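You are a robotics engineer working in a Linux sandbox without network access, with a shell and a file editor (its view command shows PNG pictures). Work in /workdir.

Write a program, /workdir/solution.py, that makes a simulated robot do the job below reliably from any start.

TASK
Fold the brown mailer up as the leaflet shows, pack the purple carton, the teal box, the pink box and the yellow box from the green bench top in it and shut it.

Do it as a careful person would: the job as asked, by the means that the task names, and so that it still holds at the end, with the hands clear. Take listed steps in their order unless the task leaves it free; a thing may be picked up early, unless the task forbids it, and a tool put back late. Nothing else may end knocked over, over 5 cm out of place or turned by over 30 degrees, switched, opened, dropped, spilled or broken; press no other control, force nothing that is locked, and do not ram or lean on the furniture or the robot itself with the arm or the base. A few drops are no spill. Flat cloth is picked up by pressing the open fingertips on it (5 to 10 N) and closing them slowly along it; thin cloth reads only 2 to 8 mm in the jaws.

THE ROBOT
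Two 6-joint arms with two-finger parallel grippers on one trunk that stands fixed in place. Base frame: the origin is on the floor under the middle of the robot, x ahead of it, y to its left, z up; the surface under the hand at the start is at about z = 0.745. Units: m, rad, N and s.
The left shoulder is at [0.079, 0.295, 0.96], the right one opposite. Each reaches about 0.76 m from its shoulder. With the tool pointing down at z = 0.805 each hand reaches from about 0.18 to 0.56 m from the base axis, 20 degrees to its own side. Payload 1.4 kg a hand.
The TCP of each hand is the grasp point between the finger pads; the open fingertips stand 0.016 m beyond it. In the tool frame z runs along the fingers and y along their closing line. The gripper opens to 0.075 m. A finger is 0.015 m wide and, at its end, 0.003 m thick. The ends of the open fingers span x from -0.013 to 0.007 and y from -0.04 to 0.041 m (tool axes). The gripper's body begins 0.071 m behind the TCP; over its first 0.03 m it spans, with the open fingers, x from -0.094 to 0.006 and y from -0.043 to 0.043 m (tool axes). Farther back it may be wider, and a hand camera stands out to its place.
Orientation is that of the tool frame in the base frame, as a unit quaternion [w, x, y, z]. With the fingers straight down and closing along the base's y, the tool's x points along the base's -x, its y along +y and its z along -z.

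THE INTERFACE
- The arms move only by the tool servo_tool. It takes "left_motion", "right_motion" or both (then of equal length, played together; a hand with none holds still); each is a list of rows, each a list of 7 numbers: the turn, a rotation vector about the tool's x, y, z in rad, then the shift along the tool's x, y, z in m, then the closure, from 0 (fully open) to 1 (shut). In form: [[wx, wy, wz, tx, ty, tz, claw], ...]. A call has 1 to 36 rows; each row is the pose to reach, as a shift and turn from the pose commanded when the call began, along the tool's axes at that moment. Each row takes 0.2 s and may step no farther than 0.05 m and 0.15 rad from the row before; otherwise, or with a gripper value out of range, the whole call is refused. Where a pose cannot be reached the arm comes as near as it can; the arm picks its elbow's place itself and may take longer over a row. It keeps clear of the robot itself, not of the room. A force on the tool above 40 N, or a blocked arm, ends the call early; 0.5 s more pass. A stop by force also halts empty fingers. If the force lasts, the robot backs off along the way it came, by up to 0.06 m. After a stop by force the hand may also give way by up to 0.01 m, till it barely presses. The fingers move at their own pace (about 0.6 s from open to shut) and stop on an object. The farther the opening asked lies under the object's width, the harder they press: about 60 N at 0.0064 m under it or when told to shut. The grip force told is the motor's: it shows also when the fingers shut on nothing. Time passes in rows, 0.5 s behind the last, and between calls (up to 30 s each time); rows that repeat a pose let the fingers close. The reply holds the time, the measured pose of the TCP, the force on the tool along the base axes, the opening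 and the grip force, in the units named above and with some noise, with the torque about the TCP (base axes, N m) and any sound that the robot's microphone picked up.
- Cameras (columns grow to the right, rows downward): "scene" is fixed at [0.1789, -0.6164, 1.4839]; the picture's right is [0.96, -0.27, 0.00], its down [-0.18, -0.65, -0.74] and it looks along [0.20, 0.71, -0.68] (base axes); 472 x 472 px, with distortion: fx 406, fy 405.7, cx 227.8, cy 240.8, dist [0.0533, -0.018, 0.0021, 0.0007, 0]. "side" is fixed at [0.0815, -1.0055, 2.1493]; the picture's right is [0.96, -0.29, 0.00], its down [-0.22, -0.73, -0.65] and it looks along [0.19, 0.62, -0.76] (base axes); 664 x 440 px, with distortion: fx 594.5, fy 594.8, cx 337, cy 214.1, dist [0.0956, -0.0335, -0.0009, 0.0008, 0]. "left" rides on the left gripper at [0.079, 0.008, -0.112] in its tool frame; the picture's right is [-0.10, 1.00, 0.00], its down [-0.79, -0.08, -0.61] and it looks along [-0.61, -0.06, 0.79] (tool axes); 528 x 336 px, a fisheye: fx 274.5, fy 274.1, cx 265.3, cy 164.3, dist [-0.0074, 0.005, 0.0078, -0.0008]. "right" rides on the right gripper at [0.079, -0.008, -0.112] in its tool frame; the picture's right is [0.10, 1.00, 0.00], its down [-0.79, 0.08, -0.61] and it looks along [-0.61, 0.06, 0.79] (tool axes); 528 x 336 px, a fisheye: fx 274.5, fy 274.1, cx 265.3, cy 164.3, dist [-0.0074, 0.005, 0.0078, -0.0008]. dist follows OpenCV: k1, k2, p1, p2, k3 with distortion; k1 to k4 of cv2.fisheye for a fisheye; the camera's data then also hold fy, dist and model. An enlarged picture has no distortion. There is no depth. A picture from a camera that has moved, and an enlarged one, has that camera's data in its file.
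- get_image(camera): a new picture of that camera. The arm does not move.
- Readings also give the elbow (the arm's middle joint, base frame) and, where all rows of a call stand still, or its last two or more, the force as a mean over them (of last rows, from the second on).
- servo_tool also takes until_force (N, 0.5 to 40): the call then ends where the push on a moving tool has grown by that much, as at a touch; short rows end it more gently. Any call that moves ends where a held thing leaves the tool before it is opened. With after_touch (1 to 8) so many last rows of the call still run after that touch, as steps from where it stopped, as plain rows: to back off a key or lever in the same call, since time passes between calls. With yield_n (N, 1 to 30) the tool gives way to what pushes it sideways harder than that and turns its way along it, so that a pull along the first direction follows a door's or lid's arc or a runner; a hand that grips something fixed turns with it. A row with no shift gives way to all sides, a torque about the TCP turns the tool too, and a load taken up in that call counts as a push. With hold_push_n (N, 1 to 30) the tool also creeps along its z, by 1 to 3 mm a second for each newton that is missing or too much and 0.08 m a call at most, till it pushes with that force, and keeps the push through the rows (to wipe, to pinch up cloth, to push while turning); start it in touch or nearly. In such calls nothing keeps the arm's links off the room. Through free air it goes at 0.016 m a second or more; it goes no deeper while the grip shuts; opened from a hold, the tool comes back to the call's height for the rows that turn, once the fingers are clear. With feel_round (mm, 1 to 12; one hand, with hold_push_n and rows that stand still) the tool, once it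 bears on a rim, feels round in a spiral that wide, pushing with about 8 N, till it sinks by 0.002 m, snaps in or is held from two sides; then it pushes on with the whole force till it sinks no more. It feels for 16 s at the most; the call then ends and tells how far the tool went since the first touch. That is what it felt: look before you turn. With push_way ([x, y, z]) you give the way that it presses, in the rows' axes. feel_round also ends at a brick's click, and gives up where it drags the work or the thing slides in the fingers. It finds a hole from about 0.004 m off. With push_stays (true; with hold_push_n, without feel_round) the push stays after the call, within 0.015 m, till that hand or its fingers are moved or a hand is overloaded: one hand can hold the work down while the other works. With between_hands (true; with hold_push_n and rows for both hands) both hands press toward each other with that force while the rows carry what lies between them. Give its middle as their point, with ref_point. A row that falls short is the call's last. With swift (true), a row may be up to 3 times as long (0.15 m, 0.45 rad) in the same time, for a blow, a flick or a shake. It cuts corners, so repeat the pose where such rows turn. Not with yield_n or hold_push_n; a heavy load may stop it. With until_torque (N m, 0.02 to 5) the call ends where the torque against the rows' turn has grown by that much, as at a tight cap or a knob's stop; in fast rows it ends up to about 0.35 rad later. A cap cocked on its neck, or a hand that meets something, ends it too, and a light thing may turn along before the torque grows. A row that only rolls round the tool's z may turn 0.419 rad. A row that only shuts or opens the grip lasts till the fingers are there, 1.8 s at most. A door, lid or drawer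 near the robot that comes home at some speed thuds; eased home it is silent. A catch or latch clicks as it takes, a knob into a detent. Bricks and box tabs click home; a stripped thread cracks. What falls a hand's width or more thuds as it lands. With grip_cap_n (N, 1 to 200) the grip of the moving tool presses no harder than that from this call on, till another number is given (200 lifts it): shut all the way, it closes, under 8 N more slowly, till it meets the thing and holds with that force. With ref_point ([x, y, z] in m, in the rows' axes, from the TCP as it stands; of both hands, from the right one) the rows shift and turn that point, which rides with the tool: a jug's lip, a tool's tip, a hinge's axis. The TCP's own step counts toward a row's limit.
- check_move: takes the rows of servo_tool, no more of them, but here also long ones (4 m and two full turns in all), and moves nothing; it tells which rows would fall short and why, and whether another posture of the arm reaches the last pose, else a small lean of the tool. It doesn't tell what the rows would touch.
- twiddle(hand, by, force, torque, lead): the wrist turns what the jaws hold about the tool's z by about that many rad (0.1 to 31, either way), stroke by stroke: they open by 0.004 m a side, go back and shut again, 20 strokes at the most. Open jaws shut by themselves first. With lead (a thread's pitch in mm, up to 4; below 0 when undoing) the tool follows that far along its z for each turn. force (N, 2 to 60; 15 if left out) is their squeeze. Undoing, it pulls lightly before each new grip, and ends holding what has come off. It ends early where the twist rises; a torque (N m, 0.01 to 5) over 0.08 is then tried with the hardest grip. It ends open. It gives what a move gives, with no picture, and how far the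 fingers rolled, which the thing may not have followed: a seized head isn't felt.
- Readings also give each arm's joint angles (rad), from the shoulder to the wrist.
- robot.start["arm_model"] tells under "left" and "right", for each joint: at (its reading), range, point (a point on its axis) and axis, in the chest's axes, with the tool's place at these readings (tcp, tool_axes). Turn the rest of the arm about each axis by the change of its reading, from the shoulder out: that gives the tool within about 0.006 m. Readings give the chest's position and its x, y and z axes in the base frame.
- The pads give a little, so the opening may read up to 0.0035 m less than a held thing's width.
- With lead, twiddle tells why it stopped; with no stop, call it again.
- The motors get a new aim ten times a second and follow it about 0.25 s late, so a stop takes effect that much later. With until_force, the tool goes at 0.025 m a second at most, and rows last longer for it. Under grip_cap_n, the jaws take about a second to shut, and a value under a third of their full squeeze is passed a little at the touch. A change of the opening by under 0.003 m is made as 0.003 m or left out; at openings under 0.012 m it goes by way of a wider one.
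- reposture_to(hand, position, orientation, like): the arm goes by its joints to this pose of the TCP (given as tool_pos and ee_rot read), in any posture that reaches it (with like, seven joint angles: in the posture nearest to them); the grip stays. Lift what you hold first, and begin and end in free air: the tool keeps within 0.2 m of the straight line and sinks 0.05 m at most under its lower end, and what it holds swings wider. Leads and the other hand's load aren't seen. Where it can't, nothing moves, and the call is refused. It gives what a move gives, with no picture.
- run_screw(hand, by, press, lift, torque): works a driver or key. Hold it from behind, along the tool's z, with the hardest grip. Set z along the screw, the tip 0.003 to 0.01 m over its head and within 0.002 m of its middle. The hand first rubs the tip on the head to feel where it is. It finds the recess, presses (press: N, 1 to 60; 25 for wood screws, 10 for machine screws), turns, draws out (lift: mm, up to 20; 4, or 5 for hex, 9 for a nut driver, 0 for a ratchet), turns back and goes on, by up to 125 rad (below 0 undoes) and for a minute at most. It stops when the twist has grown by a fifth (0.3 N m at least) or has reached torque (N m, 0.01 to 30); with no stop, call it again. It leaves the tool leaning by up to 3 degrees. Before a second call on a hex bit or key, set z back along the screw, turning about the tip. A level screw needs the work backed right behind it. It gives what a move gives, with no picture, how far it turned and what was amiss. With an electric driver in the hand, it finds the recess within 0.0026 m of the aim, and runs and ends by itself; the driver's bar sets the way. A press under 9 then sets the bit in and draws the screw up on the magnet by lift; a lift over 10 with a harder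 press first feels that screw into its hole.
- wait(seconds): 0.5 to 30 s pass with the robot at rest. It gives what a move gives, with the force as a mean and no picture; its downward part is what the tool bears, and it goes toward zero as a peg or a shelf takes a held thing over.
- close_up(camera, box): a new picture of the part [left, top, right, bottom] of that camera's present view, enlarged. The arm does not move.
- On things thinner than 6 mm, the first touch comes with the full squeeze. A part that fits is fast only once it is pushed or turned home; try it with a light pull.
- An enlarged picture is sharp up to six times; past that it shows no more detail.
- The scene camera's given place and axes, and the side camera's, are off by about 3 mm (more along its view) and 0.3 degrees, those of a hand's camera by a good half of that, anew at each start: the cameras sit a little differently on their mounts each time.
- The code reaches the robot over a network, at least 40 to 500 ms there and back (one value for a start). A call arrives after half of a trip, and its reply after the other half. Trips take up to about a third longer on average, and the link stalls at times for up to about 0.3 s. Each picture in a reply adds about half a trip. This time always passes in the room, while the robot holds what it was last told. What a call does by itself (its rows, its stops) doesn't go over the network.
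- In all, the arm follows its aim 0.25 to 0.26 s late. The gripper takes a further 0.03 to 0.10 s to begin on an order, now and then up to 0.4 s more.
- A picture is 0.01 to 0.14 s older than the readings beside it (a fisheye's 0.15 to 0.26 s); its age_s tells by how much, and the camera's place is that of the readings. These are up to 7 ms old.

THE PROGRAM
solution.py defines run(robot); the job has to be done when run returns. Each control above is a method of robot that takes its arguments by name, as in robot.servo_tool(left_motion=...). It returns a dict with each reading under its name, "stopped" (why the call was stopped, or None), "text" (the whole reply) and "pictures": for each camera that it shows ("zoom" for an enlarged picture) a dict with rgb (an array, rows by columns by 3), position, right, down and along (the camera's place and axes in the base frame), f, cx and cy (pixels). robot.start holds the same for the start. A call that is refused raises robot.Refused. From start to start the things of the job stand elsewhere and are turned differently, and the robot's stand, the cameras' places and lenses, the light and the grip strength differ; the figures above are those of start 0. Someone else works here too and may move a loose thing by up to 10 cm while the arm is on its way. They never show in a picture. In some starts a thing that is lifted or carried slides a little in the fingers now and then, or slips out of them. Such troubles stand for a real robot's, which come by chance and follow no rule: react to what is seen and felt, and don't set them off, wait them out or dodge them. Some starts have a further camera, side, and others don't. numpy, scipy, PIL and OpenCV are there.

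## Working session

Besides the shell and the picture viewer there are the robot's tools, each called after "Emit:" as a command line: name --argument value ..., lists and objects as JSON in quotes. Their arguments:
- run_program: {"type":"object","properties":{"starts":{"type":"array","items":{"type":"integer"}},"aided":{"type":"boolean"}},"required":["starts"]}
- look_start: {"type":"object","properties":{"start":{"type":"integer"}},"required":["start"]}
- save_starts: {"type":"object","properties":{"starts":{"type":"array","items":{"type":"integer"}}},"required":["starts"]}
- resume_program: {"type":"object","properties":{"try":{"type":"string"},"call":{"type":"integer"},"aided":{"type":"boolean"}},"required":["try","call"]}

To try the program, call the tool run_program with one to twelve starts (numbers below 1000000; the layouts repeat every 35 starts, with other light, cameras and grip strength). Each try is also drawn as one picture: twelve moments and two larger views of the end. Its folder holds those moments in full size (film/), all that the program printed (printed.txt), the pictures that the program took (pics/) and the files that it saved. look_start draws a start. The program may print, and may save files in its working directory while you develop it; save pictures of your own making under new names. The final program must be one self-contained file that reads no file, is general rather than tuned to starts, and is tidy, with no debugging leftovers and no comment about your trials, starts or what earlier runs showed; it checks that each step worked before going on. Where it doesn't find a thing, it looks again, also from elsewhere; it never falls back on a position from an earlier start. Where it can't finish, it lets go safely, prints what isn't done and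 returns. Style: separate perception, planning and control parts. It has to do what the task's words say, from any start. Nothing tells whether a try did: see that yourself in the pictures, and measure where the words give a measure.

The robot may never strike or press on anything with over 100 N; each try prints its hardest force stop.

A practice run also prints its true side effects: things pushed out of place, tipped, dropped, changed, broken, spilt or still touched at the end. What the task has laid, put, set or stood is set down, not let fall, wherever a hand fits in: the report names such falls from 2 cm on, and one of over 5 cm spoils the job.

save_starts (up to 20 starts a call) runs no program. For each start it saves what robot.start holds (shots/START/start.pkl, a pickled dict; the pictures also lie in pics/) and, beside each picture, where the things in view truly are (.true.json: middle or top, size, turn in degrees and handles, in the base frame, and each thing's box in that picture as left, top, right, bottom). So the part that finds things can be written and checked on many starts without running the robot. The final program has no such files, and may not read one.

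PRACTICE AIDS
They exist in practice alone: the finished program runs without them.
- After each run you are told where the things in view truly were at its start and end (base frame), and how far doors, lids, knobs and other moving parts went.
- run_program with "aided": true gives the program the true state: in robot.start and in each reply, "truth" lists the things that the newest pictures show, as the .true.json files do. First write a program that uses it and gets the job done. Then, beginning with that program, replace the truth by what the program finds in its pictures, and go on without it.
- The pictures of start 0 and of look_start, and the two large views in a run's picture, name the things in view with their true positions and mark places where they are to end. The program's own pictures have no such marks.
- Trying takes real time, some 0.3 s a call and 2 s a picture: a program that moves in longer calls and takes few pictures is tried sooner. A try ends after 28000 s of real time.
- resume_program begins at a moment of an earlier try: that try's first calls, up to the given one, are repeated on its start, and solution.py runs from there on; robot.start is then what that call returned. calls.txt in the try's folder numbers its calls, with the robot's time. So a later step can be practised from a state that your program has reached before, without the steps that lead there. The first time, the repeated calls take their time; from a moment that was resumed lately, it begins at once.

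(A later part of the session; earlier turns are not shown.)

Emit:
run_program --starts '[24,1,9,3,4,8,13,20]' --aided true

```text
start 24: the program ran to its end; ended at 1101 s after 473 calls; force stops 2, the hardest at 40 N; side effects: none; picture: runs/072_start24/film.png
truly, at the start (base frame, m): brown mailer middle [0.458, -0.006, 0.746], turned -87.0 degrees; purple carton middle [0.341, -0.218, 0.759], turned -82.0 degrees; brown mailer inside top [0.462, -0.006, 0.748], turned -87.0 degrees; teal box middle [0.63, -0.205, 0.753], turned -29.0 degrees; pink box middle [0.526, 0.39, 0.753], turned -1.0 degrees; yellow box middle [0.625, 0.235, 0.753], turned 108.0 degrees; brown mailer right front ear middle [0.373, -0.132, 0.746], turned to -0.0 degrees (shut 90.0, open 0.0); brown mailer front wall middle [0.366, -0.011, 0.746], turned to 0.0 degrees (shut 90.0, open 0.0); brown mailer right outer wall middle [0.465, -0.139, 0.746], turned to -0.0 degrees (shut 90.0, open 0.0); brown mailer right wall top middle [0.467, -0.176, 0.746], turned to 0.0 degrees (shut 90.0, open 0.0); brown mailer left front ear middle [0.36, 0.11, 0.746], turned to -0.0 degrees (shut 90.0, open 0.0); brown mailer right inner wall middle [0.469, -0.213, 0.746], turned to 0.0 degrees (shut 90.0, open 0.0); brown mailer left outer wall middle [0.451, 0.126, 0.746], turned to -0.0 degrees (shut 90.0, open 0.0); brown mailer right back ear middle [0.556, -0.123, 0.746], turned to 0.0 degrees (shut 90.0, open 0.0); brown mailer back wall middle [0.551, -0.001, 0.746], turned to -0.0 degrees (shut 90.0, open 0.0); brown mailer left inner wall middle [0.447, 0.2, 0.746], turned to 0.0 degrees (shut 90.0, open 0.0)
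truly, at the end (base frame, m): brown mailer middle [0.398, -0.012, 0.746], turned -83.0 degrees; purple carton middle [0.332, 0.436, 0.759], turned -75.0 degrees; brown mailer inside top [0.402, -0.011, 0.748], turned -83.0 degrees; teal box middle [0.583, 0.44, 0.753], turned -74.0 degrees; pink box middle [0.425, 0.436, 0.753], turned -75.0 degrees; yellow box middle [0.505, 0.439, 0.753], turned 106.0 degrees; brown mailer left inner wall middle [0.373, 0.193, 0.748], turned to 0.7 degrees (shut 90.0, open 0.0); brown mailer left wall top middle [0.377, 0.157, 0.747], turned to 0.8 degrees (shut 90.0, open 0.0); brown mailer right inner wall middle [0.416, -0.158, 0.807], turned to 61.1 degrees (shut 90.0, open 0.0); brown mailer right wall top middle [0.418, -0.173, 0.776], turned to 37.3 degrees (shut 90.0, open 0.0); brown mailer left lid wing middle [0.475, 0.111, 0.868], turned to -0.6 degrees (shut 90.0, open 0.0); brown mailer left front ear middle [0.345, 0.08, 0.785], turned to 85.1 degrees (shut 90.0, open 0.0); brown mailer left outer wall middle [0.382, 0.12, 0.747], turned to 0.4 degrees (shut 90.0, open 0.0); brown mailer right front ear middle [0.369, -0.112, 0.785], turned to 87.6 degrees (shut 90.0, open 0.0); brown mailer right outer wall middle [0.414, -0.141, 0.76], turned to 22.6 degrees (shut 90.0, open 0.0); brown mailer left back ear middle [0.428, 0.086, 0.785], turned to 93.2 degrees (shut 90.0, open 0.0)
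truly, parts that move: brown mailer right front ear turns from 90 (shut) to 0 (open) degrees: -0 at the start, -4.5 to 162.2 on the way, 87.6 at the end; brown mailer front wall turns from 90 (shut) to 0 (open) degrees: 0 at the start, -0.1 to 137 on the way, 75.4 at the end; brown mailer right outer wall turns from 90 (shut) to 0 (open) degrees: -0 at the start, -0 to 90.4 on the way, 22.6 at the end; brown mailer right wall top turns from 90 (shut) to 0 (open) degrees: 0 at the start, 0 to 77.4 on the way, 37.3 at the end; brown mailer left front ear turns from 90 (shut) to 0 (open) degrees: -0 at the start, -4.5 to 165.5 on the way, 85.1 at the end; brown mailer right inner wall turns from 90 (shut) to 0 (open) degrees: 0 at the start, 0 to 111.4 on the way, 61.1 at the end; brown mailer left outer wall turns from 90 (shut) to 0 (open) degrees: -0 at the start, -0 to 4.7 on the way, 0.4 at the end; brown mailer right back ear turns from 90 (shut) to 0 (open) degrees: 0 at the start, -10.9 to 147 on the way, 87.5 at the end
Trying again: the yellow box is not in the jaws.
Trying again: stopped in row 24 (left hand): the force on the tool passed its limit at 40 N (the readings are from after the stop); the commanded pose is now the measured one.
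Trying again: stopped in row 2 (left hand): the force on the tool passed its limit at 40 N (the readings are from after the stop); the commanded pose is now the measured one.
Trying again: the right side wall is not between the fingers.
Trying again: the right side wall is not between the fingers.
Stopped in roll the side walls in: the right side wall is not locked

start 1: the program ran to its end; ended at 870 s after 455 calls; force stops 3, the hardest at 40 N; side effects: none; picture: runs/072_start1/film.png
truly, at the start (base frame, m): brown mailer middle [0.339, 0.056, 0.746], turned -81.0 degrees; purple carton middle [0.51, -0.233, 0.759], turned 2.0 degrees; brown mailer inside top [0.343, 0.056, 0.748], turned -81.0 degrees; teal box middle [0.408, -0.24, 0.753], turned -2.0 degrees; pink box middle [0.496, 0.334, 0.753], turned 79.0 degrees; yellow box middle [0.388, 0.398, 0.753], turned 115.0 degrees; brown mailer right front ear middle [0.269, -0.079, 0.746], turned to -0.0 degrees (shut 90.0, open 0.0); brown mailer right outer wall middle [0.361, -0.075, 0.746], turned to -0.0 degrees (shut 90.0, open 0.0); brown mailer front wall middle [0.248, 0.04, 0.746], turned to 0.0 degrees (shut 90.0, open 0.0); brown mailer right wall top middle [0.367, -0.112, 0.746], turned to 0.0 degrees (shut 90.0, open 0.0); brown mailer right inner wall middle [0.373, -0.148, 0.746], turned to 0.0 degrees (shut 90.0, open 0.0); brown mailer left outer wall middle [0.318, 0.186, 0.746], turned to -0.0 degrees (shut 90.0, open 0.0); brown mailer left wall top middle [0.312, 0.223, 0.746], turned to 0.0 degrees (shut 90.0, open 0.0); brown mailer left front ear middle [0.229, 0.16, 0.746], turned to -0.0 degrees (shut 90.0, open 0.0); brown mailer right back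 ear middle [0.449, -0.049, 0.746], turned to 0.0 degrees (shut 90.0, open 0.0); brown mailer left inner wall middle [0.306, 0.259, 0.746], turned to 0.0 degrees (shut 90.0, open 0.0)
truly, at the end (base frame, m): brown mailer middle [0.405, -0.007, 0.746], turned -80.0 degrees; purple carton middle [0.274, 0.435, 0.759], turned 150.0 degrees; brown mailer inside top [0.409, -0.006, 0.748], turned -80.0 degrees; teal box middle [0.526, 0.442, 0.753], turned 105.0 degrees; pink box middle [0.448, 0.442, 0.753], turned 107.0 degrees; yellow box middle [0.364, 0.44, 0.753], turned 105.0 degrees; brown mailer left inner wall middle [0.368, 0.197, 0.747], turned to 0.1 degrees (shut 90.0, open 0.0); brown mailer left wall top middle [0.375, 0.16, 0.747], turned to 0.4 degrees (shut 90.0, open 0.0); brown mailer left lid wing middle [0.475, 0.12, 0.868], turned to -0.4 degrees (shut 90.0, open 0.0); brown mailer right inner wall middle [0.431, -0.151, 0.806], turned to 62.0 degrees (shut 90.0, open 0.0); brown mailer left front ear middle [0.348, 0.086, 0.783], turned to 75.8 degrees (shut 90.0, open 0.0); brown mailer left outer wall middle [0.381, 0.124, 0.747], turned to 0.3 degrees (shut 90.0, open 0.0); brown mailer right wall top middle [0.434, -0.167, 0.775], turned to 38.6 degrees (shut 90.0, open 0.0); brown mailer left back ear middle [0.429, 0.094, 0.785], turned to 91.4 degrees (shut 90.0, open 0.0); brown mailer right front ear middle [0.384, -0.108, 0.783], turned to 87.0 degrees (shut 90.0, open 0.0); brown mailer right outer wall middle [0.428, -0.135, 0.759], turned to 21.9 degrees (shut 90.0, open 0.0)
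truly, parts that move: brown mailer right front ear turns from 90 (shut) to 0 (open) degrees: -0 at the start, -4.6 to 158.1 on the way, 87 at the end; brown mailer right outer wall turns from 90 (shut) to 0 (open) degrees: -0 at the start, -0 to 90.4 on the way, 21.9 at the end; brown mailer front wall turns from 90 (shut) to 0 (open) degrees: 0 at the start, 0 to 137 on the way, 79.3 at the end; brown mailer right wall top turns from 90 (shut) to 0 (open) degrees: 0 at the start, 0 to 73.3 on the way, 38.6 at the end; brown mailer right inner wall turns from 90 (shut) to 0 (open) degrees: 0 at the start, 0 to 114.5 on the way, 62 at the end; brown mailer left outer wall turns from 90 (shut) to 0 (open) degrees: -0 at the start, -0 to 4.2 on the way, 0.3 at the end; brown mailer left wall top turns from 90 (shut) to 0 (open) degrees: 0 at the start, 0 to 1.3 on the way, 0.4 at the end; brown mailer left front ear turns from 90 (shut) to 0 (open) degrees: -0 at the start, -4.6 to 164.7 on the way, 75.8 at the end
Trying again: stopped in row 17 (left hand): the force on the tool passed its limit at 40 N (the readings are from after the stop); the commanded pose is now the measured one.
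Trying again: a pose is out of reach.
Trying again: stopped in row 18 (left hand): the force on the tool passed its limit at 40 N (the readings are from after the stop); the commanded pose is now the measured one.
Trying again: stopped in row 2 (right hand): the force on the tool passed its limit at 40 N (the readings are from after the stop); the commanded pose is now the measured one.
Trying again: the right side wall is not between the fingers.
Stopped in roll the side walls in: the right side wall is not locked

start 9: the program ran to its end; ended at 938 s after 435 calls; force stops 1, the hardest at 40 N; side effects: none; picture: runs/072_start9/film.png
truly, at the start (base frame, m): brown mailer middle [0.444, -0.113, 0.746], turned -103.0 degrees; purple carton middle [0.503, -0.398, 0.759], turned -50.0 degrees; brown mailer inside top [0.448, -0.114, 0.748], turned -103.0 degrees; teal box middle [0.624, -0.368, 0.753], turned -21.0 degrees; pink box middle [0.431, 0.31, 0.753], turned 16.0 degrees; yellow box middle [0.422, 0.194, 0.753], turned -173.0 degrees; brown mailer left front ear middle [0.382, 0.026, 0.746], turned to -0.0 degrees (shut 90.0, open 0.0); brown mailer left wall top middle [0.482, 0.053, 0.746], turned to 0.0 degrees (shut 90.0, open 0.0); brown mailer left outer wall middle [0.474, 0.016, 0.746], turned to -0.0 degrees (shut 90.0, open 0.0); brown mailer left inner wall middle [0.491, 0.088, 0.746], turned to 0.0 degrees (shut 90.0, open 0.0); brown mailer front wall middle [0.354, -0.092, 0.746], turned to 0.0 degrees (shut 90.0, open 0.0); brown mailer left back ear middle [0.561, -0.015, 0.746], turned to 0.0 degrees (shut 90.0, open 0.0); brown mailer right inner wall middle [0.398, -0.314, 0.746], turned to 0.0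 degrees (shut 90.0, open 0.0); brown mailer right front ear middle [0.328, -0.211, 0.746], turned to -0.0 degrees (shut 90.0, open 0.0); brown mailer right wall top middle [0.406, -0.278, 0.746], turned to 0.0 degrees (shut 90.0, open 0.0); brown mailer back wall middle [0.535, -0.134, 0.746], turned to -0.0 degrees (shut 90.0, open 0.0)
truly, at the end (base frame, m): brown mailer middle [0.396, 0.003, 0.746], turned -86.0 degrees; purple carton middle [0.333, 0.36, 0.759], turned -77.0 degrees; brown mailer inside top [0.4, 0.004, 0.748], turned -86.0 degrees; teal box middle [0.583, 0.362, 0.753], turned 106.0 degrees; pink box middle [0.428, 0.361, 0.753], turned -76.0 degrees; yellow box middle [0.509, 0.365, 0.753], turned -75.0 degrees; brown mailer left inner wall middle [0.382, 0.21, 0.747], turned to 0.4 degrees (shut 90.0, open 0.0); brown mailer left wall top middle [0.385, 0.173, 0.747], turned to 0.8 degrees (shut 90.0, open 0.0); brown mailer left lid wing middle [0.474, 0.121, 0.869], turned to -0.1 degrees (shut 90.0, open 0.0); brown mailer right inner wall middle [0.406, -0.148, 0.798], turned to 10.3 degrees (shut 90.0, open 0.0); brown mailer left front ear middle [0.351, 0.103, 0.782], turned to 72.7 degrees (shut 90.0, open 0.0); brown mailer left outer wall middle [0.387, 0.136, 0.747], turned to 0.1 degrees (shut 90.0, open 0.0); brown mailer right wall top middle [0.407, -0.161, 0.763], turned to 89.4 degrees (shut 90.0, open 0.0); brown mailer left back ear middle [0.429, 0.101, 0.784], turned to 89.8 degrees (shut 90.0, open 0.0); brown mailer right front ear middle [0.365, -0.096, 0.782], turned to 84.5 degrees (shut 90.0, open 0.0); brown mailer right outer wall middle [0.404, -0.128, 0.753], turned to 11.4 degrees (shut 90.0, open 0.0)
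truly, parts that move: brown mailer left front ear turns from 90 (shut) to 0 (open) degrees: -0 at the start, -8 to 159.4 on the way, 72.7 at the end; brown mailer left wall top turns from 90 (shut) to 0 (open) degrees: 0 at the start, 0 to 1.2 on the way, 0.8 at the end; brown mailer left outer wall turns from 90 (shut) to 0 (open) degrees: -0 at the start, -0.2 to 4.3 on the way, 0.1 at the end; brown mailer left inner wall turns from 90 (shut) to 0 (open) degrees: 0 at the start, -0.1 to 0.4 on the way, 0.4 at the end; brown mailer front wall turns from 90 (shut) to 0 (open) degrees: 0 at the start, 0 to 138.8 on the way, 82.8 at the end; brown mailer left back ear turns from 90 (shut) to 0 (open) degrees: 0 at the start, -3.2 to 151 on the way, 89.8 at the end; brown mailer right inner wall turns from 90 (shut) to 0 (open) degrees: 0 at the start, 0 to 25 on the way, 10.3 at the end; brown mailer right front ear turns from 90 (shut) to 0 (open) degrees: -0 at the start, -8 to 162.1 on the way, 84.5 at the end
Trying again: stopped in row 3 (left hand): the force on the tool passed its limit at 40 N (the readings are from after the stop); the commanded pose is now the measured one.
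Trying again: the right side wall is not between the fingers.
Trying again: the right side wall is not between the fingers.
Trying again: the right side wall is not between the fingers.
Stopped in roll the side walls in: the right side wall is not locked

start 3: the program ran to its end; ended at 1011 s after 533 calls; force stops 1, the hardest at 40 N; side effects: none; picture: runs/072_start3/film.png
truly, at the start (base frame, m): brown mailer middle [0.394, 0.023, 0.747], turned -117.0 degrees; purple carton middle [0.569, -0.24, 0.759], turned -8.0 degrees; brown mailer inside top [0.398, 0.021, 0.748], turned -117.0 degrees; teal box middle [0.413, -0.21, 0.753], turned 132.0 degrees; pink box middle [0.443, 0.436, 0.753], turned -49.0 degrees; yellow box middle [0.601, 0.157, 0.753], turned -161.0 degrees; brown mailer right front ear middle [0.258, -0.044, 0.747], turned to -0.0 degrees (shut 90.0, open 0.0); brown mailer right outer wall middle [0.334, -0.095, 0.746], turned to -0.0 degrees (shut 90.0, open 0.0); brown mailer right wall top middle [0.318, -0.128, 0.746], turned to 0.0 degrees (shut 90.0, open 0.0); brown mailer right inner wall middle [0.301, -0.161, 0.746], turned to 0.0 degrees (shut 90.0, open 0.0); brown mailer front wall middle [0.311, 0.065, 0.747], turned to 0.0 degrees (shut 90.0, open 0.0); brown mailer left front ear middle [0.367, 0.173, 0.747], turned to -0.0 degrees (shut 90.0, open 0.0); brown mailer right back ear middle [0.421, -0.126, 0.746], turned to 0.0 degrees (shut 90.0, open 0.0); brown mailer left outer wall middle [0.454, 0.142, 0.747], turned to -0.0 degrees (shut 90.0, open 0.0); brown mailer back wall middle [0.477, -0.019, 0.747], turned to 0.0 degrees (shut 90.0, open 0.0); brown mailer left wall top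 middle [0.471, 0.175, 0.747], turned to -0.0 degrees (shut 90.0, open 0.0)
truly, at the end (base frame, m): brown mailer middle [0.411, 0.016, 0.746], turned -89.0 degrees; purple carton middle [0.443, -0.01, 0.762], turned 175.0 degrees; brown mailer inside top [0.415, 0.016, 0.748], turned -89.0 degrees; teal box middle [0.382, 0.033, 0.756], turned 90.0 degrees; pink box middle [0.396, 0.075, 0.756], turned -94.0 degrees; yellow box middle [0.38, -0.021, 0.756], turned -90.0 degrees; brown mailer left wall top middle [0.41, 0.111, 0.815], turned to 80.8 degrees (shut 90.0, open 0.0); brown mailer left lid wing middle [0.408, 0.097, 0.832], turned to 103.4 degrees (shut 90.0, open 0.0); brown mailer left front ear middle [0.377, 0.111, 0.779], turned to 89.5 degrees (shut 90.0, open 0.0); brown mailer left outer wall middle [0.41, 0.115, 0.781], turned to 89.7 degrees (shut 90.0, open 0.0); brown mailer left inner wall middle [0.41, 0.108, 0.782], turned to 98.5 degrees (shut 90.0, open 0.0); brown mailer left back ear middle [0.442, 0.112, 0.779], turned to 89.5 degrees (shut 90.0, open 0.0); brown mailer tuck flap middle [0.35, 0.016, 0.886], turned to 43.2 degrees (shut 90.0, open 0.0); brown mailer right wall top middle [0.412, -0.079, 0.815], turned to 76.9 degrees (shut 90.0, open 0.0); brown mailer right lid wing middle [0.409, -0.07, 0.832], turned to 91.3 degrees (shut 90.0, open 0.0); brown mailer right front ear middle [0.379, -0.079, 0.779], turned to 89.5 degrees (shut 90.0, open 0.0)
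truly, parts that move: brown mailer right front ear turns from 90 (shut) to 0 (open) degrees: -0 at the start, -10 to 162.4 on the way, 89.5 at the end; brown mailer right outer wall turns from 90 (shut) to 0 (open) degrees: -0 at the start, -0 to 90.4 on the way, 89.7 at the end; brown mailer right wall top turns from 90 (shut) to 0 (open) degrees: 0 at the start, 0 to 88.9 on the way, 76.9 at the end; brown mailer right inner wall turns from 90 (shut) to 0 (open) degrees: 0 at the start, 0 to 112.3 on the way, 102.3 at the end; brown mailer front wall turns from 90 (shut) to 0 (open) degrees: 0 at the start, 0 to 139.8 on the way, 89.5 at the end; brown mailer left front ear turns from 90 (shut) to 0 (open) degrees: -0 at the start, -10 to 160.9 on the way, 89.5 at the end; brown mailer right back ear turns from 90 (shut) to 0 (open) degrees: 0 at the start, -1.1 to 152.9 on the way, 89.6 at the end; brown mailer left outer wall turns from 90 (shut) to 0 (open) degrees: -0 at the start, -0 to 90.4 on the way, 89.7 at the end
Trying again: stopped in row 2 (right hand): the force on the tool passed its limit at 40 N (the readings are from after the stop); the commanded pose is now the measured one.
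Stopped in fold the lid's flaps and shut it: the lid is not shut

start 4: the program ran to its end; ended at 735 s after 401 calls; force stops 2, the hardest at 40 N; side effects: none; picture: runs/072_start4/film.png
truly, at the start (base frame, m): brown mailer middle [0.328, 0.029, 0.746], turned -97.0 degrees; purple carton middle [0.278, -0.267, 0.759], turned -94.0 degrees; brown mailer inside top [0.332, 0.029, 0.748], turned -97.0 degrees; teal box middle [0.532, -0.239, 0.753], turned -103.0 degrees; pink box middle [0.327, 0.354, 0.753], turned 64.0 degrees; yellow box middle [0.242, 0.301, 0.753], turned 96.0 degrees; brown mailer right outer wall middle [0.312, -0.102, 0.746], turned to -0.0 degrees (shut 90.0, open 0.0); brown mailer left wall top middle [0.348, 0.198, 0.746], turned to 0.0 degrees (shut 90.0, open 0.0); brown mailer right wall top middle [0.308, -0.139, 0.746], turned to 0.0 degrees (shut 90.0, open 0.0); brown mailer left inner wall middle [0.352, 0.235, 0.746], turned to 0.0 degrees (shut 90.0, open 0.0); brown mailer left outer wall middle [0.343, 0.161, 0.746], turned to -0.0 degrees (shut 90.0, open 0.0); brown mailer right inner wall middle [0.304, -0.176, 0.746], turned to 0.0 degrees (shut 90.0, open 0.0); brown mailer right front ear middle [0.223, -0.08, 0.746], turned to -0.0 degrees (shut 90.0, open 0.0); brown mailer right back ear middle [0.405, -0.102, 0.746], turned to 0.0 degrees (shut 90.0, open 0.0); brown mailer left front ear middle [0.251, 0.16, 0.746], turned to -0.0 degrees (shut 90.0, open 0.0); brown mailer left back ear middle [0.433, 0.139, 0.746], turned to 0.0 degrees (shut 90.0, open 0.0)
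truly, at the end (base frame, m): brown mailer middle [0.448, -0.059, 0.746], turned -92.0 degrees; purple carton middle [0.28, 0.44, 0.759], turned -28.0 degrees; brown mailer inside top [0.452, -0.059, 0.748], turned -92.0 degrees; teal box middle [0.53, 0.444, 0.753], turned -74.0 degrees; pink box middle [0.454, 0.441, 0.753], turned 106.0 degrees; yellow box middle [0.375, 0.441, 0.753], turned 45.0 degrees; brown mailer right inner wall middle [0.443, -0.265, 0.747], turned to 0.3 degrees (shut 90.0, open 0.0); brown mailer right wall top middle [0.444, -0.229, 0.747], turned to 0.3 degrees (shut 90.0, open 0.0); brown mailer right front ear middle [0.406, -0.153, 0.784], turned to 88.4 degrees (shut 90.0, open 0.0); brown mailer right outer wall middle [0.445, -0.191, 0.747], turned to 0.0 degrees (shut 90.0, open 0.0); brown mailer left inner wall middle [0.454, 0.148, 0.747], turned to -0.2 degrees (shut 90.0, open 0.0); brown mailer right back ear middle [0.493, -0.155, 0.787], turned to 89.5 degrees (shut 90.0, open 0.0); brown mailer right lid wing middle [0.553, -0.174, 0.862], turned to 0.7 degrees (shut 90.0, open 0.0); brown mailer left wall top middle [0.453, 0.111, 0.747], turned to 0.4 degrees (shut 90.0, open 0.0); brown mailer left front ear middle [0.41, 0.045, 0.784], turned to 72.4 degrees (shut 90.0, open 0.0); brown mailer left outer wall middle [0.452, 0.074, 0.747], turned to 0.2 degrees (shut 90.0, open 0.0)
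truly, parts that move: brown mailer right outer wall turns from 90 (shut) to 0 (open) degrees: -0 at the start, -0 to 0.6 on the way, 0 at the end; brown mailer left wall top turns from 90 (shut) to 0 (open) degrees: 0 at the start, 0 to 1.2 on the way, 0.4 at the end; brown mailer right wall top turns from 90 (shut) to 0 (open) degrees: 0 at the start, 0 to 0.9 on the way, 0.3 at the end; brown mailer left inner wall turns from 90 (shut) to 0 (open) degrees: 0 at the start, -0.2 to 0 on the way, -0.2 at the end; brown mailer left outer wall turns from 90 (shut) to 0 (open) degrees: -0 at the start, -0 to 2.2 on the way, 0.2 at the end; brown mailer right inner wall turns from 90 (shut) to 0 (open) degrees: 0 at the start, -0.1 to 1 on the way, 0.3 at the end; brown mailer right front ear turns from 90 (shut) to 0 (open) degrees: -0 at the start, -4.9 to 158.5 on the way, 88.4 at the end; brown mailer right back ear turns from 90 (shut) to 0 (open) degrees: 0 at the start, -1 to 150.4 on the way, 89.5 at the end
Trying again: the purple carton is not in the jaws.
Trying again: a pose is out of reach.
Trying again: a pose is out of reach.
Trying again: stopped in row 17 (left hand): the force on the tool passed its limit at 40 N (the readings are from after the stop); the commanded pose is now the measured one.
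Trying again: stopped in row 17 (left hand): the force on the tool passed its limit at 40 N (the readings are from after the stop); the commanded pose is now the measured one.
Trying again: the right side has not come up.
Stopped in roll the side walls in: the right side wall is not locked

start 8: the program ran to its end; ended at 679 s after 350 calls; force stops 3, the hardest at 40 N; side effects: none; picture: runs/072_start8/film.png
truly, at the start (base frame, m): brown mailer middle [0.378, 0.107, 0.746], turned -95.0 degrees; purple carton middle [0.391, -0.239, 0.759], turned 12.0 degrees; brown mailer inside top [0.382, 0.106, 0.748], turned -95.0 degrees; teal box middle [0.631, -0.172, 0.753], turned -150.0 degrees; pink box middle [0.364, 0.4, 0.753], turned 170.0 degrees; yellow box middle [0.619, 0.284, 0.753], turned 113.0 degrees; brown mailer right front ear middle [0.276, -0.006, 0.746], turned to -0.0 degrees (shut 90.0, open 0.0); brown mailer right wall top middle [0.363, -0.062, 0.746], turned to 0.0 degrees (shut 90.0, open 0.0); brown mailer right inner wall middle [0.36, -0.099, 0.746], turned to 0.0 degrees (shut 90.0, open 0.0); brown mailer right outer wall middle [0.366, -0.025, 0.746], turned to -0.0 degrees (shut 90.0, open 0.0); brown mailer front wall middle [0.286, 0.115, 0.746], turned to 0.0 degrees (shut 90.0, open 0.0); brown mailer left front ear middle [0.298, 0.236, 0.746], turned to -0.0 degrees (shut 90.0, open 0.0); brown mailer left outer wall middle [0.39, 0.239, 0.746], turned to -0.0 degrees (shut 90.0, open 0.0); brown mailer left wall top middle [0.393, 0.276, 0.746], turned to 0.0 degrees (shut 90.0, open 0.0); brown mailer left inner wall middle [0.397, 0.312, 0.746], turned to 0.0 degrees (shut 90.0, open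 0.0); brown mailer right back ear middle [0.459, -0.022, 0.746], turned to 0.0 degrees (shut 90.0, open 0.0)
truly, at the end (base frame, m): brown mailer middle [0.491, -0.026, 0.747], turned -83.0 degrees; purple carton middle [0.286, 0.437, 0.759], turned 133.0 degrees; brown mailer inside top [0.495, -0.025, 0.748], turned -83.0 degrees; teal box middle [0.537, 0.439, 0.753], turned -76.0 degrees; pink box middle [0.382, 0.478, 0.753], turned 93.0 degrees; yellow box middle [0.464, 0.452, 0.753], turned 93.0 degrees; brown mailer left inner wall middle [0.467, 0.179, 0.747], turned to -0.2 degrees (shut 90.0, open 0.0); brown mailer left wall top middle [0.471, 0.143, 0.747], turned to 0.4 degrees (shut 90.0, open 0.0); brown mailer right inner wall middle [0.515, -0.231, 0.747], turned to 0.4 degrees (shut 90.0, open 0.0); brown mailer right front ear middle [0.454, -0.126, 0.787], turned to 89.9 degrees (shut 90.0, open 0.0); brown mailer left front ear middle [0.431, 0.068, 0.787], turned to 79.2 degrees (shut 90.0, open 0.0); brown mailer right wall top middle [0.51, -0.195, 0.747], turned to 0.3 degrees (shut 90.0, open 0.0); brown mailer left outer wall middle [0.475, 0.106, 0.747], turned to 0.1 degrees (shut 90.0, open 0.0); brown mailer right outer wall middle [0.506, -0.157, 0.747], turned to -0.0 degrees (shut 90.0, open 0.0); brown mailer left lid wing middle [0.579, 0.098, 0.865], turned to -0.3 degrees (shut 90.0, open 0.0); brown mailer left back ear middle [0.524, 0.077, 0.786], turned to 82.6 degrees (shut 90.0, open 0.0)
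truly, parts that move: brown mailer right front ear turns from 90 (shut) to 0 (open) degrees: -0 at the start, -8.2 to 159.6 on the way, 89.9 at the end; brown mailer right wall top turns from 90 (shut) to 0 (open) degrees: 0 at the start, 0 to 0.9 on the way, 0.3 at the end; brown mailer right inner wall turns from 90 (shut) to 0 (open) degrees: 0 at the start, -0.1 to 1 on the way, 0.4 at the end; brown mailer right outer wall turns from 90 (shut) to 0 (open) degrees: -0 at the start, -0 to 0.4 on the way, -0 at the end; brown mailer front wall turns from 90 (shut) to 0 (open) degrees: 0 at the start, 0 to 139 on the way, 66.6 at the end; brown mailer left front ear turns from 90 (shut) to 0 (open) degrees: -0 at the start, -8.2 to 166.1 on the way, 79.2 at the end; brown mailer left outer wall turns from 90 (shut) to 0 (open) degrees: -0 at the start, -0 to 2.2 on the way, 0.1 at the end; brown mailer left wall top turns from 90 (shut) to 0 (open) degrees: 0 at the start, 0 to 0.9 on the way, 0.4 at the end
Trying again: stopped in row 2 (right hand): the force on the tool passed its limit at 40 N (the readings are from after the stop); the commanded pose is now the measured one.
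Trying again: stopped in row 18 (left hand): the force on the tool passed its limit at 40 N (the readings are from after the stop); the commanded pose is now the measured one.
Trying again: stopped in row 18 (left hand): the force on the tool passed its limit at 40 N (the readings are from after the stop); the commanded pose is now the measured one.
Trying again: a pose is out of reach.
Trying again: the left hand has missed its hold.
Stopped in fold the ears in: a right ear stands out

start 13: the program ran to its end; ended at 1168 s after 557 calls; force stops 0; side effects: none; picture: runs/072_start13/film.png
truly, at the start (base frame, m): brown mailer middle [0.358, 0.012, 0.746], turned -88.0 degrees; purple carton middle [0.248, -0.214, 0.759], turned -167.0 degrees; brown mailer inside top [0.362, 0.012, 0.748], turned -88.0 degrees; teal box middle [0.576, -0.26, 0.753], turned 118.0 degrees; pink box middle [0.549, 0.268, 0.753], turned 174.0 degrees; yellow box middle [0.283, 0.4, 0.753], turned -53.0 degrees; brown mailer right front ear middle [0.27, -0.112, 0.746], turned to -0.0 degrees (shut 90.0, open 0.0); brown mailer right outer wall middle [0.362, -0.121, 0.746], turned to -0.0 degrees (shut 90.0, open 0.0); brown mailer right wall top middle [0.363, -0.158, 0.746], turned to 0.0 degrees (shut 90.0, open 0.0); brown mailer front wall middle [0.266, 0.009, 0.746], turned to 0.0 degrees (shut 90.0, open 0.0); brown mailer right inner wall middle [0.364, -0.195, 0.746], turned to 0.0 degrees (shut 90.0, open 0.0); brown mailer right back ear middle [0.453, -0.107, 0.746], turned to 0.0 degrees (shut 90.0, open 0.0); brown mailer back wall middle [0.451, 0.014, 0.746], turned to -0.0 degrees (shut 90.0, open 0.0); brown mailer left front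 ear middle [0.263, 0.131, 0.746], turned to -0.0 degrees (shut 90.0, open 0.0); brown mailer left outer wall middle [0.355, 0.144, 0.746], turned to -0.0 degrees (shut 90.0, open 0.0); brown mailer left wall top middle [0.354, 0.182, 0.746], turned to 0.0 degrees (shut 90.0, open 0.0)
truly, at the end (base frame, m): brown mailer middle [0.403, 0.003, 0.746], turned -89.0 degrees; purple carton middle [0.42, -0.027, 0.762], turned 178.0 degrees; teal box middle [0.377, 0.004, 0.756], turned 92.0 degrees; pink box middle [0.385, 0.056, 0.756], turned -94.0 degrees; yellow box middle [0.373, -0.037, 0.767], turned 9.0 degrees; brown mailer left wall top middle [0.401, 0.098, 0.815], turned to 80.7 degrees (shut 90.0, open 0.0); brown mailer left front ear middle [0.368, 0.097, 0.779], turned to 89.5 degrees (shut 90.0, open 0.0); brown mailer left lid wing middle [0.397, 0.084, 0.808], turned to 103.2 degrees (shut 90.0, open 0.0); brown mailer left outer wall middle [0.401, 0.101, 0.781], turned to 89.7 degrees (shut 90.0, open 0.0); brown mailer left inner wall middle [0.401, 0.094, 0.782], turned to 98.6 degrees (shut 90.0, open 0.0); brown mailer right wall top middle [0.405, -0.092, 0.815], turned to 76.3 degrees (shut 90.0, open 0.0); brown mailer right front ear middle [0.372, -0.093, 0.779], turned to 89.5 degrees (shut 90.0, open 0.0); brown mailer right lid wing middle [0.401, -0.083, 0.807], turned to 91.6 degrees (shut 90.0, open 0.0); brown mailer right outer wall middle [0.405, -0.095, 0.781], turned to 89.7 degrees (shut 90.0, open 0.0); brown mailer right inner wall middle [0.405, -0.088, 0.783], turned to 102.9 degrees (shut 90.0, open 0.0); brown mailer tuck flap middle [0.349, 0.002, 0.817], turned to 102.0 degrees (shut 90.0, open 0.0)
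truly, parts that move: brown mailer right front ear turns from 90 (shut) to 0 (open) degrees: -0 at the start, -10.6 to 160.2 on the way, 89.5 at the end; brown mailer right outer wall turns from 90 (shut) to 0 (open) degrees: -0 at the start, -0 to 90.4 on the way, 89.7 at the end; brown mailer right wall top turns from 90 (shut) to 0 (open) degrees: 0 at the start, 0 to 88 on the way, 76.3 at the end; brown mailer front wall turns from 90 (shut) to 0 (open) degrees: 0 at the start, 0 to 140.1 on the way, 89.4 at the end; brown mailer right inner wall turns from 90 (shut) to 0 (open) degrees: 0 at the start, 0 to 111.8 on the way, 102.9 at the end; brown mailer right back ear turns from 90 (shut) to 0 (open) degrees: 0 at the start, -1 to 153.2 on the way, 89.6 at the end; brown mailer back wall turns from 90 (shut) to 0 (open) degrees: -0 at the start, -2.6 to 138.3 on the way, 91.1 at the end; brown mailer left front ear turns from 90 (shut) to 0 (open) degrees: -0 at the start, -10.6 to 162.6 on the way, 89.5 at the end
Trying again: the pink box is not in the jaws.
Stopped in fold the lid's flaps and shut it: the lid is not shut

start 20: the program ran to its end; ended at 768 s after 361 calls; force stops 0; side effects: none; picture: runs/072_start20/film.png
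truly, at the start (base frame, m): brown mailer middle [0.465, 0.114, 0.746], turned -84.0 degrees; purple carton middle [0.407, -0.202, 0.759], turned 76.0 degrees; brown mailer inside top [0.469, 0.114, 0.748], turned -84.0 degrees; teal box middle [0.658, -0.095, 0.753], turned -136.0 degrees; pink box middle [0.584, 0.352, 0.753], turned -18.0 degrees; yellow box middle [0.467, 0.416, 0.753], turned 24.0 degrees; brown mailer right front ear middle [0.385, -0.016, 0.746], turned to -0.0 degrees (shut 90.0, open 0.0); brown mailer right wall top middle [0.481, -0.055, 0.746], turned to 0.0 degrees (shut 90.0, open 0.0); brown mailer right inner wall middle [0.485, -0.092, 0.746], turned to 0.0 degrees (shut 90.0, open 0.0); brown mailer right outer wall middle [0.478, -0.018, 0.746], turned to -0.0 degrees (shut 90.0, open 0.0); brown mailer front wall middle [0.372, 0.105, 0.746], turned to 0.0 degrees (shut 90.0, open 0.0); brown mailer right back ear middle [0.568, 0.002, 0.746], turned to 0.0 degrees (shut 90.0, open 0.0); brown mailer left front ear middle [0.361, 0.226, 0.746], turned to -0.0 degrees (shut 90.0, open 0.0); brown mailer left inner wall middle [0.444, 0.32, 0.746], turned to 0.0 degrees (shut 90.0, open 0.0); brown mailer back wall middle [0.557, 0.123, 0.746], turned to -0.0 degrees (shut 90.0, open 0.0); brown mailer left wall top middle [0.448, 0.283, 0.746], turned to 0.0 degrees (shut 90.0, open 0.0)
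truly, at the end (base frame, m): brown mailer middle [0.421, -0.007, 0.746], turned -109.0 degrees; purple carton middle [0.336, 0.433, 0.759], turned 104.0 degrees; brown mailer inside top [0.424, -0.008, 0.748], turned -109.0 degrees; teal box middle [0.585, 0.434, 0.753], turned -75.0 degrees; pink box middle [0.509, 0.433, 0.753], turned -76.0 degrees; yellow box middle [0.432, 0.433, 0.753], turned 105.0 degrees; brown mailer right inner wall middle [0.355, -0.202, 0.747], turned to 0.4 degrees (shut 90.0, open 0.0); brown mailer right wall top middle [0.366, -0.168, 0.747], turned to 0.3 degrees (shut 90.0, open 0.0); brown mailer left front ear middle [0.408, 0.097, 0.786], turned to 91.9 degrees (shut 90.0, open 0.0); brown mailer right lid wing middle [0.479, -0.145, 0.866], turned to 1.1 degrees (shut 90.0, open 0.0); brown mailer left inner wall middle [0.487, 0.189, 0.747], turned to -0.1 degrees (shut 90.0, open 0.0); brown mailer left wall top middle [0.475, 0.154, 0.747], turned to 0.4 degrees (shut 90.0, open 0.0); brown mailer right back ear middle [0.447, -0.144, 0.778], turned to 1.4 degrees (shut 90.0, open 0.0); brown mailer right outer wall middle [0.378, -0.132, 0.747], turned to 0.0 degrees (shut 90.0, open 0.0); brown mailer left outer wall middle [0.463, 0.119, 0.747], turned to 0.1 degrees (shut 90.0, open 0.0); brown mailer right front ear middle [0.348, -0.08, 0.786], turned to 93.7 degrees (shut 90.0, open 0.0)
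truly, parts that move: brown mailer right front ear turns from 90 (shut) to 0 (open) degrees: -0 at the start, -6.2 to 166.9 on the way, 93.7 at the end; brown mailer right wall top turns from 90 (shut) to 0 (open) degrees: 0 at the start, 0 to 0.9 on the way, 0.3 at the end; brown mailer right inner wall turns from 90 (shut) to 0 (open) degrees: 0 at the start, 0 to 1 on the way, 0.4 at the end; brown mailer right outer wall turns from 90 (shut) to 0 (open) degrees: -0 at the start, -0 to 0.6 on the way, 0 at the end; brown mailer front wall turns from 90 (shut) to 0 (open) degrees: 0 at the start, -0.1 to 138 on the way, 69.7 at the end; brown mailer right back ear turns from 90 (shut) to 0 (open) degrees: 0 at the start, -11.7 to 1.4 on the way, 1.4 at the end; brown mailer left front ear turns from 90 (shut) to 0 (open) degrees: -0 at the start, -6.2 to 162.7 on the way, 91.9 at the end; brown mailer left inner wall turns from 90 (shut) to 0 (open) degrees: 0 at the start, -0.1 to 0 on the way, -0.1 at the end
Trying again: a pose is out of reach.
Trying again: the left hand has missed its hold.
Stopped in fold the ears in: a right ear stands out
```

```bash
cd /workdir; for s in 24 1 9 3 4 8 13 20; do echo "--- $s"; grep -E '!!|== ' runs/072_start$s/log.txt | cut -c1-150 | grep -v -E "PRINT Trying again: stopped|!! failed.*stopped" | sed 's/(the readings.*//; s/the force on the tool passed its limit at//; s/== STEP \(.\{14\}\).*/== \1/'; done
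```

```text
--- 24
#0 0s == find the maile
#73 115s == clear the boxe
#89 162s !! PRINT Trying again: the yellow box is not in the jaws.
#132 260s BOX teal True (638 -205 60) d(4.7 -8.4 -0.5) !! OFF
#149 307s == raise the fron
#211 443s == raise the back
#232 515s == fold the ears 
#259 596s LOOK fold_ears d(1.0 0.3 -0.4) f=80/91 b=66/66 Lfe=107/95 Lbe=-0/-1 mis 0.002 1.0s !! OFF
#283 663s LOOK fold_ears d(0.9 -0.8 -0.7) f=84/90 b=63/61 Lfe=107/95 Lbe=100/93 mis 0.002 0.8s !! OFF
#324 775s !! stopped in row 24 (left hand):  40 N 
#362 864s == roll the side 
#386 917s LOOK crease_right_side d(0.4 0.2 -0.4) Router=24/35 b=68/67 mis 0.002 0.3s !! OFF
#403 957s !! stopped in row 2 (left hand):  40 N 
#405 961s !! stopped in row 2 (right hand): the held thing left the tool; the commanded pose is now the measured one
#418 979s LOOK roll_sides d(2.9 -0.8 -0.2) Router=50/51 Rtop=58/41 Rinner=48/65 f=82/82 b=75/82 mis 0.003 1.1s !! OFF
#433 1018s !! PRINT Trying again: the right side wall is not between the fingers.
#459 1073s !! PRINT Trying again: the right side wall is not between the fingers.
#470 1090s !! PRINT Stopped in roll the side walls in: the right side wall is not locked
--- 1
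#0 0s == find the maile
#74 87s == clear the boxe
#137 229s == raise the fron
#216 373s == raise the back
#237 438s == fold the ears 
#266 510s LOOK fold_ears d(-0.0 -0.7 -0.5) f=81/90 b=66/65 Lfe=104/93 Lbe=91/92 mis 0.003 0.7s !! OFF
#268 519s !! stopped in row 17 (left hand):  40 N 
#296 567s !! failed fold_ear a pose is out of reach
#296 567s !! PRINT Trying again: a pose is out of reach.
#309 593s !! stopped in row 18 (left hand):  40 N 
#343 664s == roll the side 
#366 707s LOOK crease_right_side d(-0.4 -1.0 -0.8) Router=23/34 b=68/66 mis 0.004 0.3s !! OFF
#395 762s LOOK roll_sides d(-0.2 -0.5 -0.1) Router=58/51 Rtop=95/42 Rinner=103/66 f=80/82 b=79/91 mis 0.007 0.8s !! OFF
#404 777s LOOK hold_back_ear d(7.0 0.3 0.0) b=62/68 mis 0.013 0.2s !! OFF
#410 794s !! stopped in row 2 (right hand):  40 N 
#441 846s !! PRINT Trying again: the right side wall is not between the fingers.
#452 861s !! PRINT Stopped in roll the side walls in: the right side wall is not locked
--- 9
#0 0s == find the maile
#73 101s == clear the boxe
#135 256s == raise the fron
#192 364s !! stopped in row 3 (left hand):  40 N 
#227 440s == raise the back
#246 507s == fold the ears 
#328 724s == roll the side 
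#351 771s LOOK crease_right_side d(0.4 -0.2 -0.0) Router=24/35 b=66/66 mis 0.002 0.2s !! OFF
#366 805s !! PRINT Trying again: the right side wall is not between the fingers.
#377 821s LOOK roll_sides d(0.7 1.8 0.4) Router=51/51 Rtop=33/51 Rinner=28/8 f=81/83 b=79/80 mis 0.003 0.8s !! OFF
#393 857s !! PRINT Trying again: the right side wall is not between the fingers.
#421 911s !! PRINT Trying again: the right side wall is not between the fingers.
#432 927s LOOK roll_sides d(0.7 -0.2 -0.4) Router=12/11 Rtop=66/89 Rinner=36/10 f=86/83 b=78/78 mis 0.002 1.1s !! OFF
#432 927s !! PRINT Stopped in roll the side walls in: the right side wall is not locked
--- 3
#0 0s == find the maile
#74 84s == clear the boxe
#135 221s == raise the fron
#191 311s !! stopped in row 2 (right hand):  40 N 
#226 381s == raise the back
#247 444s == fold the ears 
#305 587s == roll the side 
#327 628s LOOK crease_right_side d(0.4 1.2 0.1) Router=24/35 b=66/65 mis 0.003 0.3s !! OFF
#337 641s LOOK hold_back_ear d(9.8 -0.9 0.9) b=76/74 mis 0.041 0.1s !! OFF
#354 677s LOOK roll_sides d(0.6 -0.6 0.0) Router=90/90 Rtop=93/79 Rinner=95/100 f=91/88 b=89/89 mis 0.003 0.9s !! OFF
#379 724s == pack the boxes
#469 885s == fold the lid's
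#530 1003s !! PRINT Stopped in fold the lid's flaps and shut it: the lid is not shut
--- 4
#0 0s == find the maile
#75 84s == clear the boxe
#105 143s !! PRINT Trying again: the purple carton is not in the jaws.
#151 238s == raise the fron
#215 352s == raise the back
#236 416s == fold the ears 
#281 517s !! failed fold_ear a pose is out of reach
#281 517s !! PRINT Trying again: a pose is out of reach.
#304 552s !! failed fold_ear a pose is out of reach
#304 552s !! PRINT Trying again: a pose is out of reach.
#338 625s == roll the side 
#340 634s !! stopped in row 17 (left hand):  40 N 
#354 658s !! stopped in row 17 (left hand):  40 N 
#389 714s !! PRINT Trying again: the right side has not come up.
#398 727s !! PRINT Stopped in roll the side walls in: the right side wall is not locked
--- 8
#0 0s == find the maile
#76 93s == clear the boxe
#118 192s BOX teal True (640 -169 -60) d(1.3 7.6 -0.5) !! OFF
#136 234s == raise the fron
#194 334s !! stopped in row 2 (right hand):  40 N 
#228 405s == raise the back
#249 470s == fold the ears 
#276 541s LOOK fold_ears d(-1.2 -0.1 -0.1) f=82/90 b=66/66 Lfe=105/94 Lbe=84/83 mis 0.002 0.8s !! OFF
#278 550s !! stopped in row 18 (left hand):  40 N 
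#292 575s !! stopped in row 18 (left hand):  40 N 
#320 625s !! failed fold_ear a pose is out of reach
#320 625s !! PRINT Trying again: a pose is out of reach.
#336 655s !! PRINT Trying again: the left hand has missed its hold.
#347 670s !! PRINT Stopped in fold the ears in: a right ear stands out
--- 13
#0 0s == find the maile
#73 100s == clear the boxe
#134 252s == raise the fron
#197 379s == raise the back
#218 448s == fold the ears 
#274 601s == roll the side 
#297 648s LOOK crease_right_side d(1.0 0.8 1.1) Router=24/35 b=66/65 mis 0.004 0.3s !! OFF
#308 666s LOOK hold_back_ear d(12.1 -0.3 2.6) b=76/74 mis 0.027 0.2s !! OFF
#355 766s == pack the boxes
#391 846s !! PRINT Trying again: the pink box is not in the jaws.
#486 1019s == fold the lid's
#539 1131s !! stopped in row 6 (right hand): the held thing left the tool; the commanded pose is now the measured one
#554 1158s !! PRINT Stopped in fold the lid's flaps and shut it: the lid is not shut
--- 20
#0 0s == find the maile
#74 99s == clear the boxe
#131 239s == raise the fron
#208 392s == raise the back
#228 457s == fold the ears 
#256 532s LOOK fold_ears d(-0.2 1.5 0.2) f=80/90 b=67/66 Lfe=104/92 Lbe=88/86 mis 0.003 0.7s !! OFF
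#268 553s !! stopped in row 3 (left hand): the held thing left the tool; the commanded pose is now the measured one
#274 568s !! failed fold_ear a pose is out of reach
#274 568s !! PRINT Trying again: a pose is out of reach.
#293 603s !! PRINT Trying again: the left hand has missed its hold.
#337 710s !! stopped in row 6 (left hand): the held thing left the tool; the commanded pose is now the measured one
#358 758s !! PRINT Stopped in fold the ears in: a right ear stands out
```

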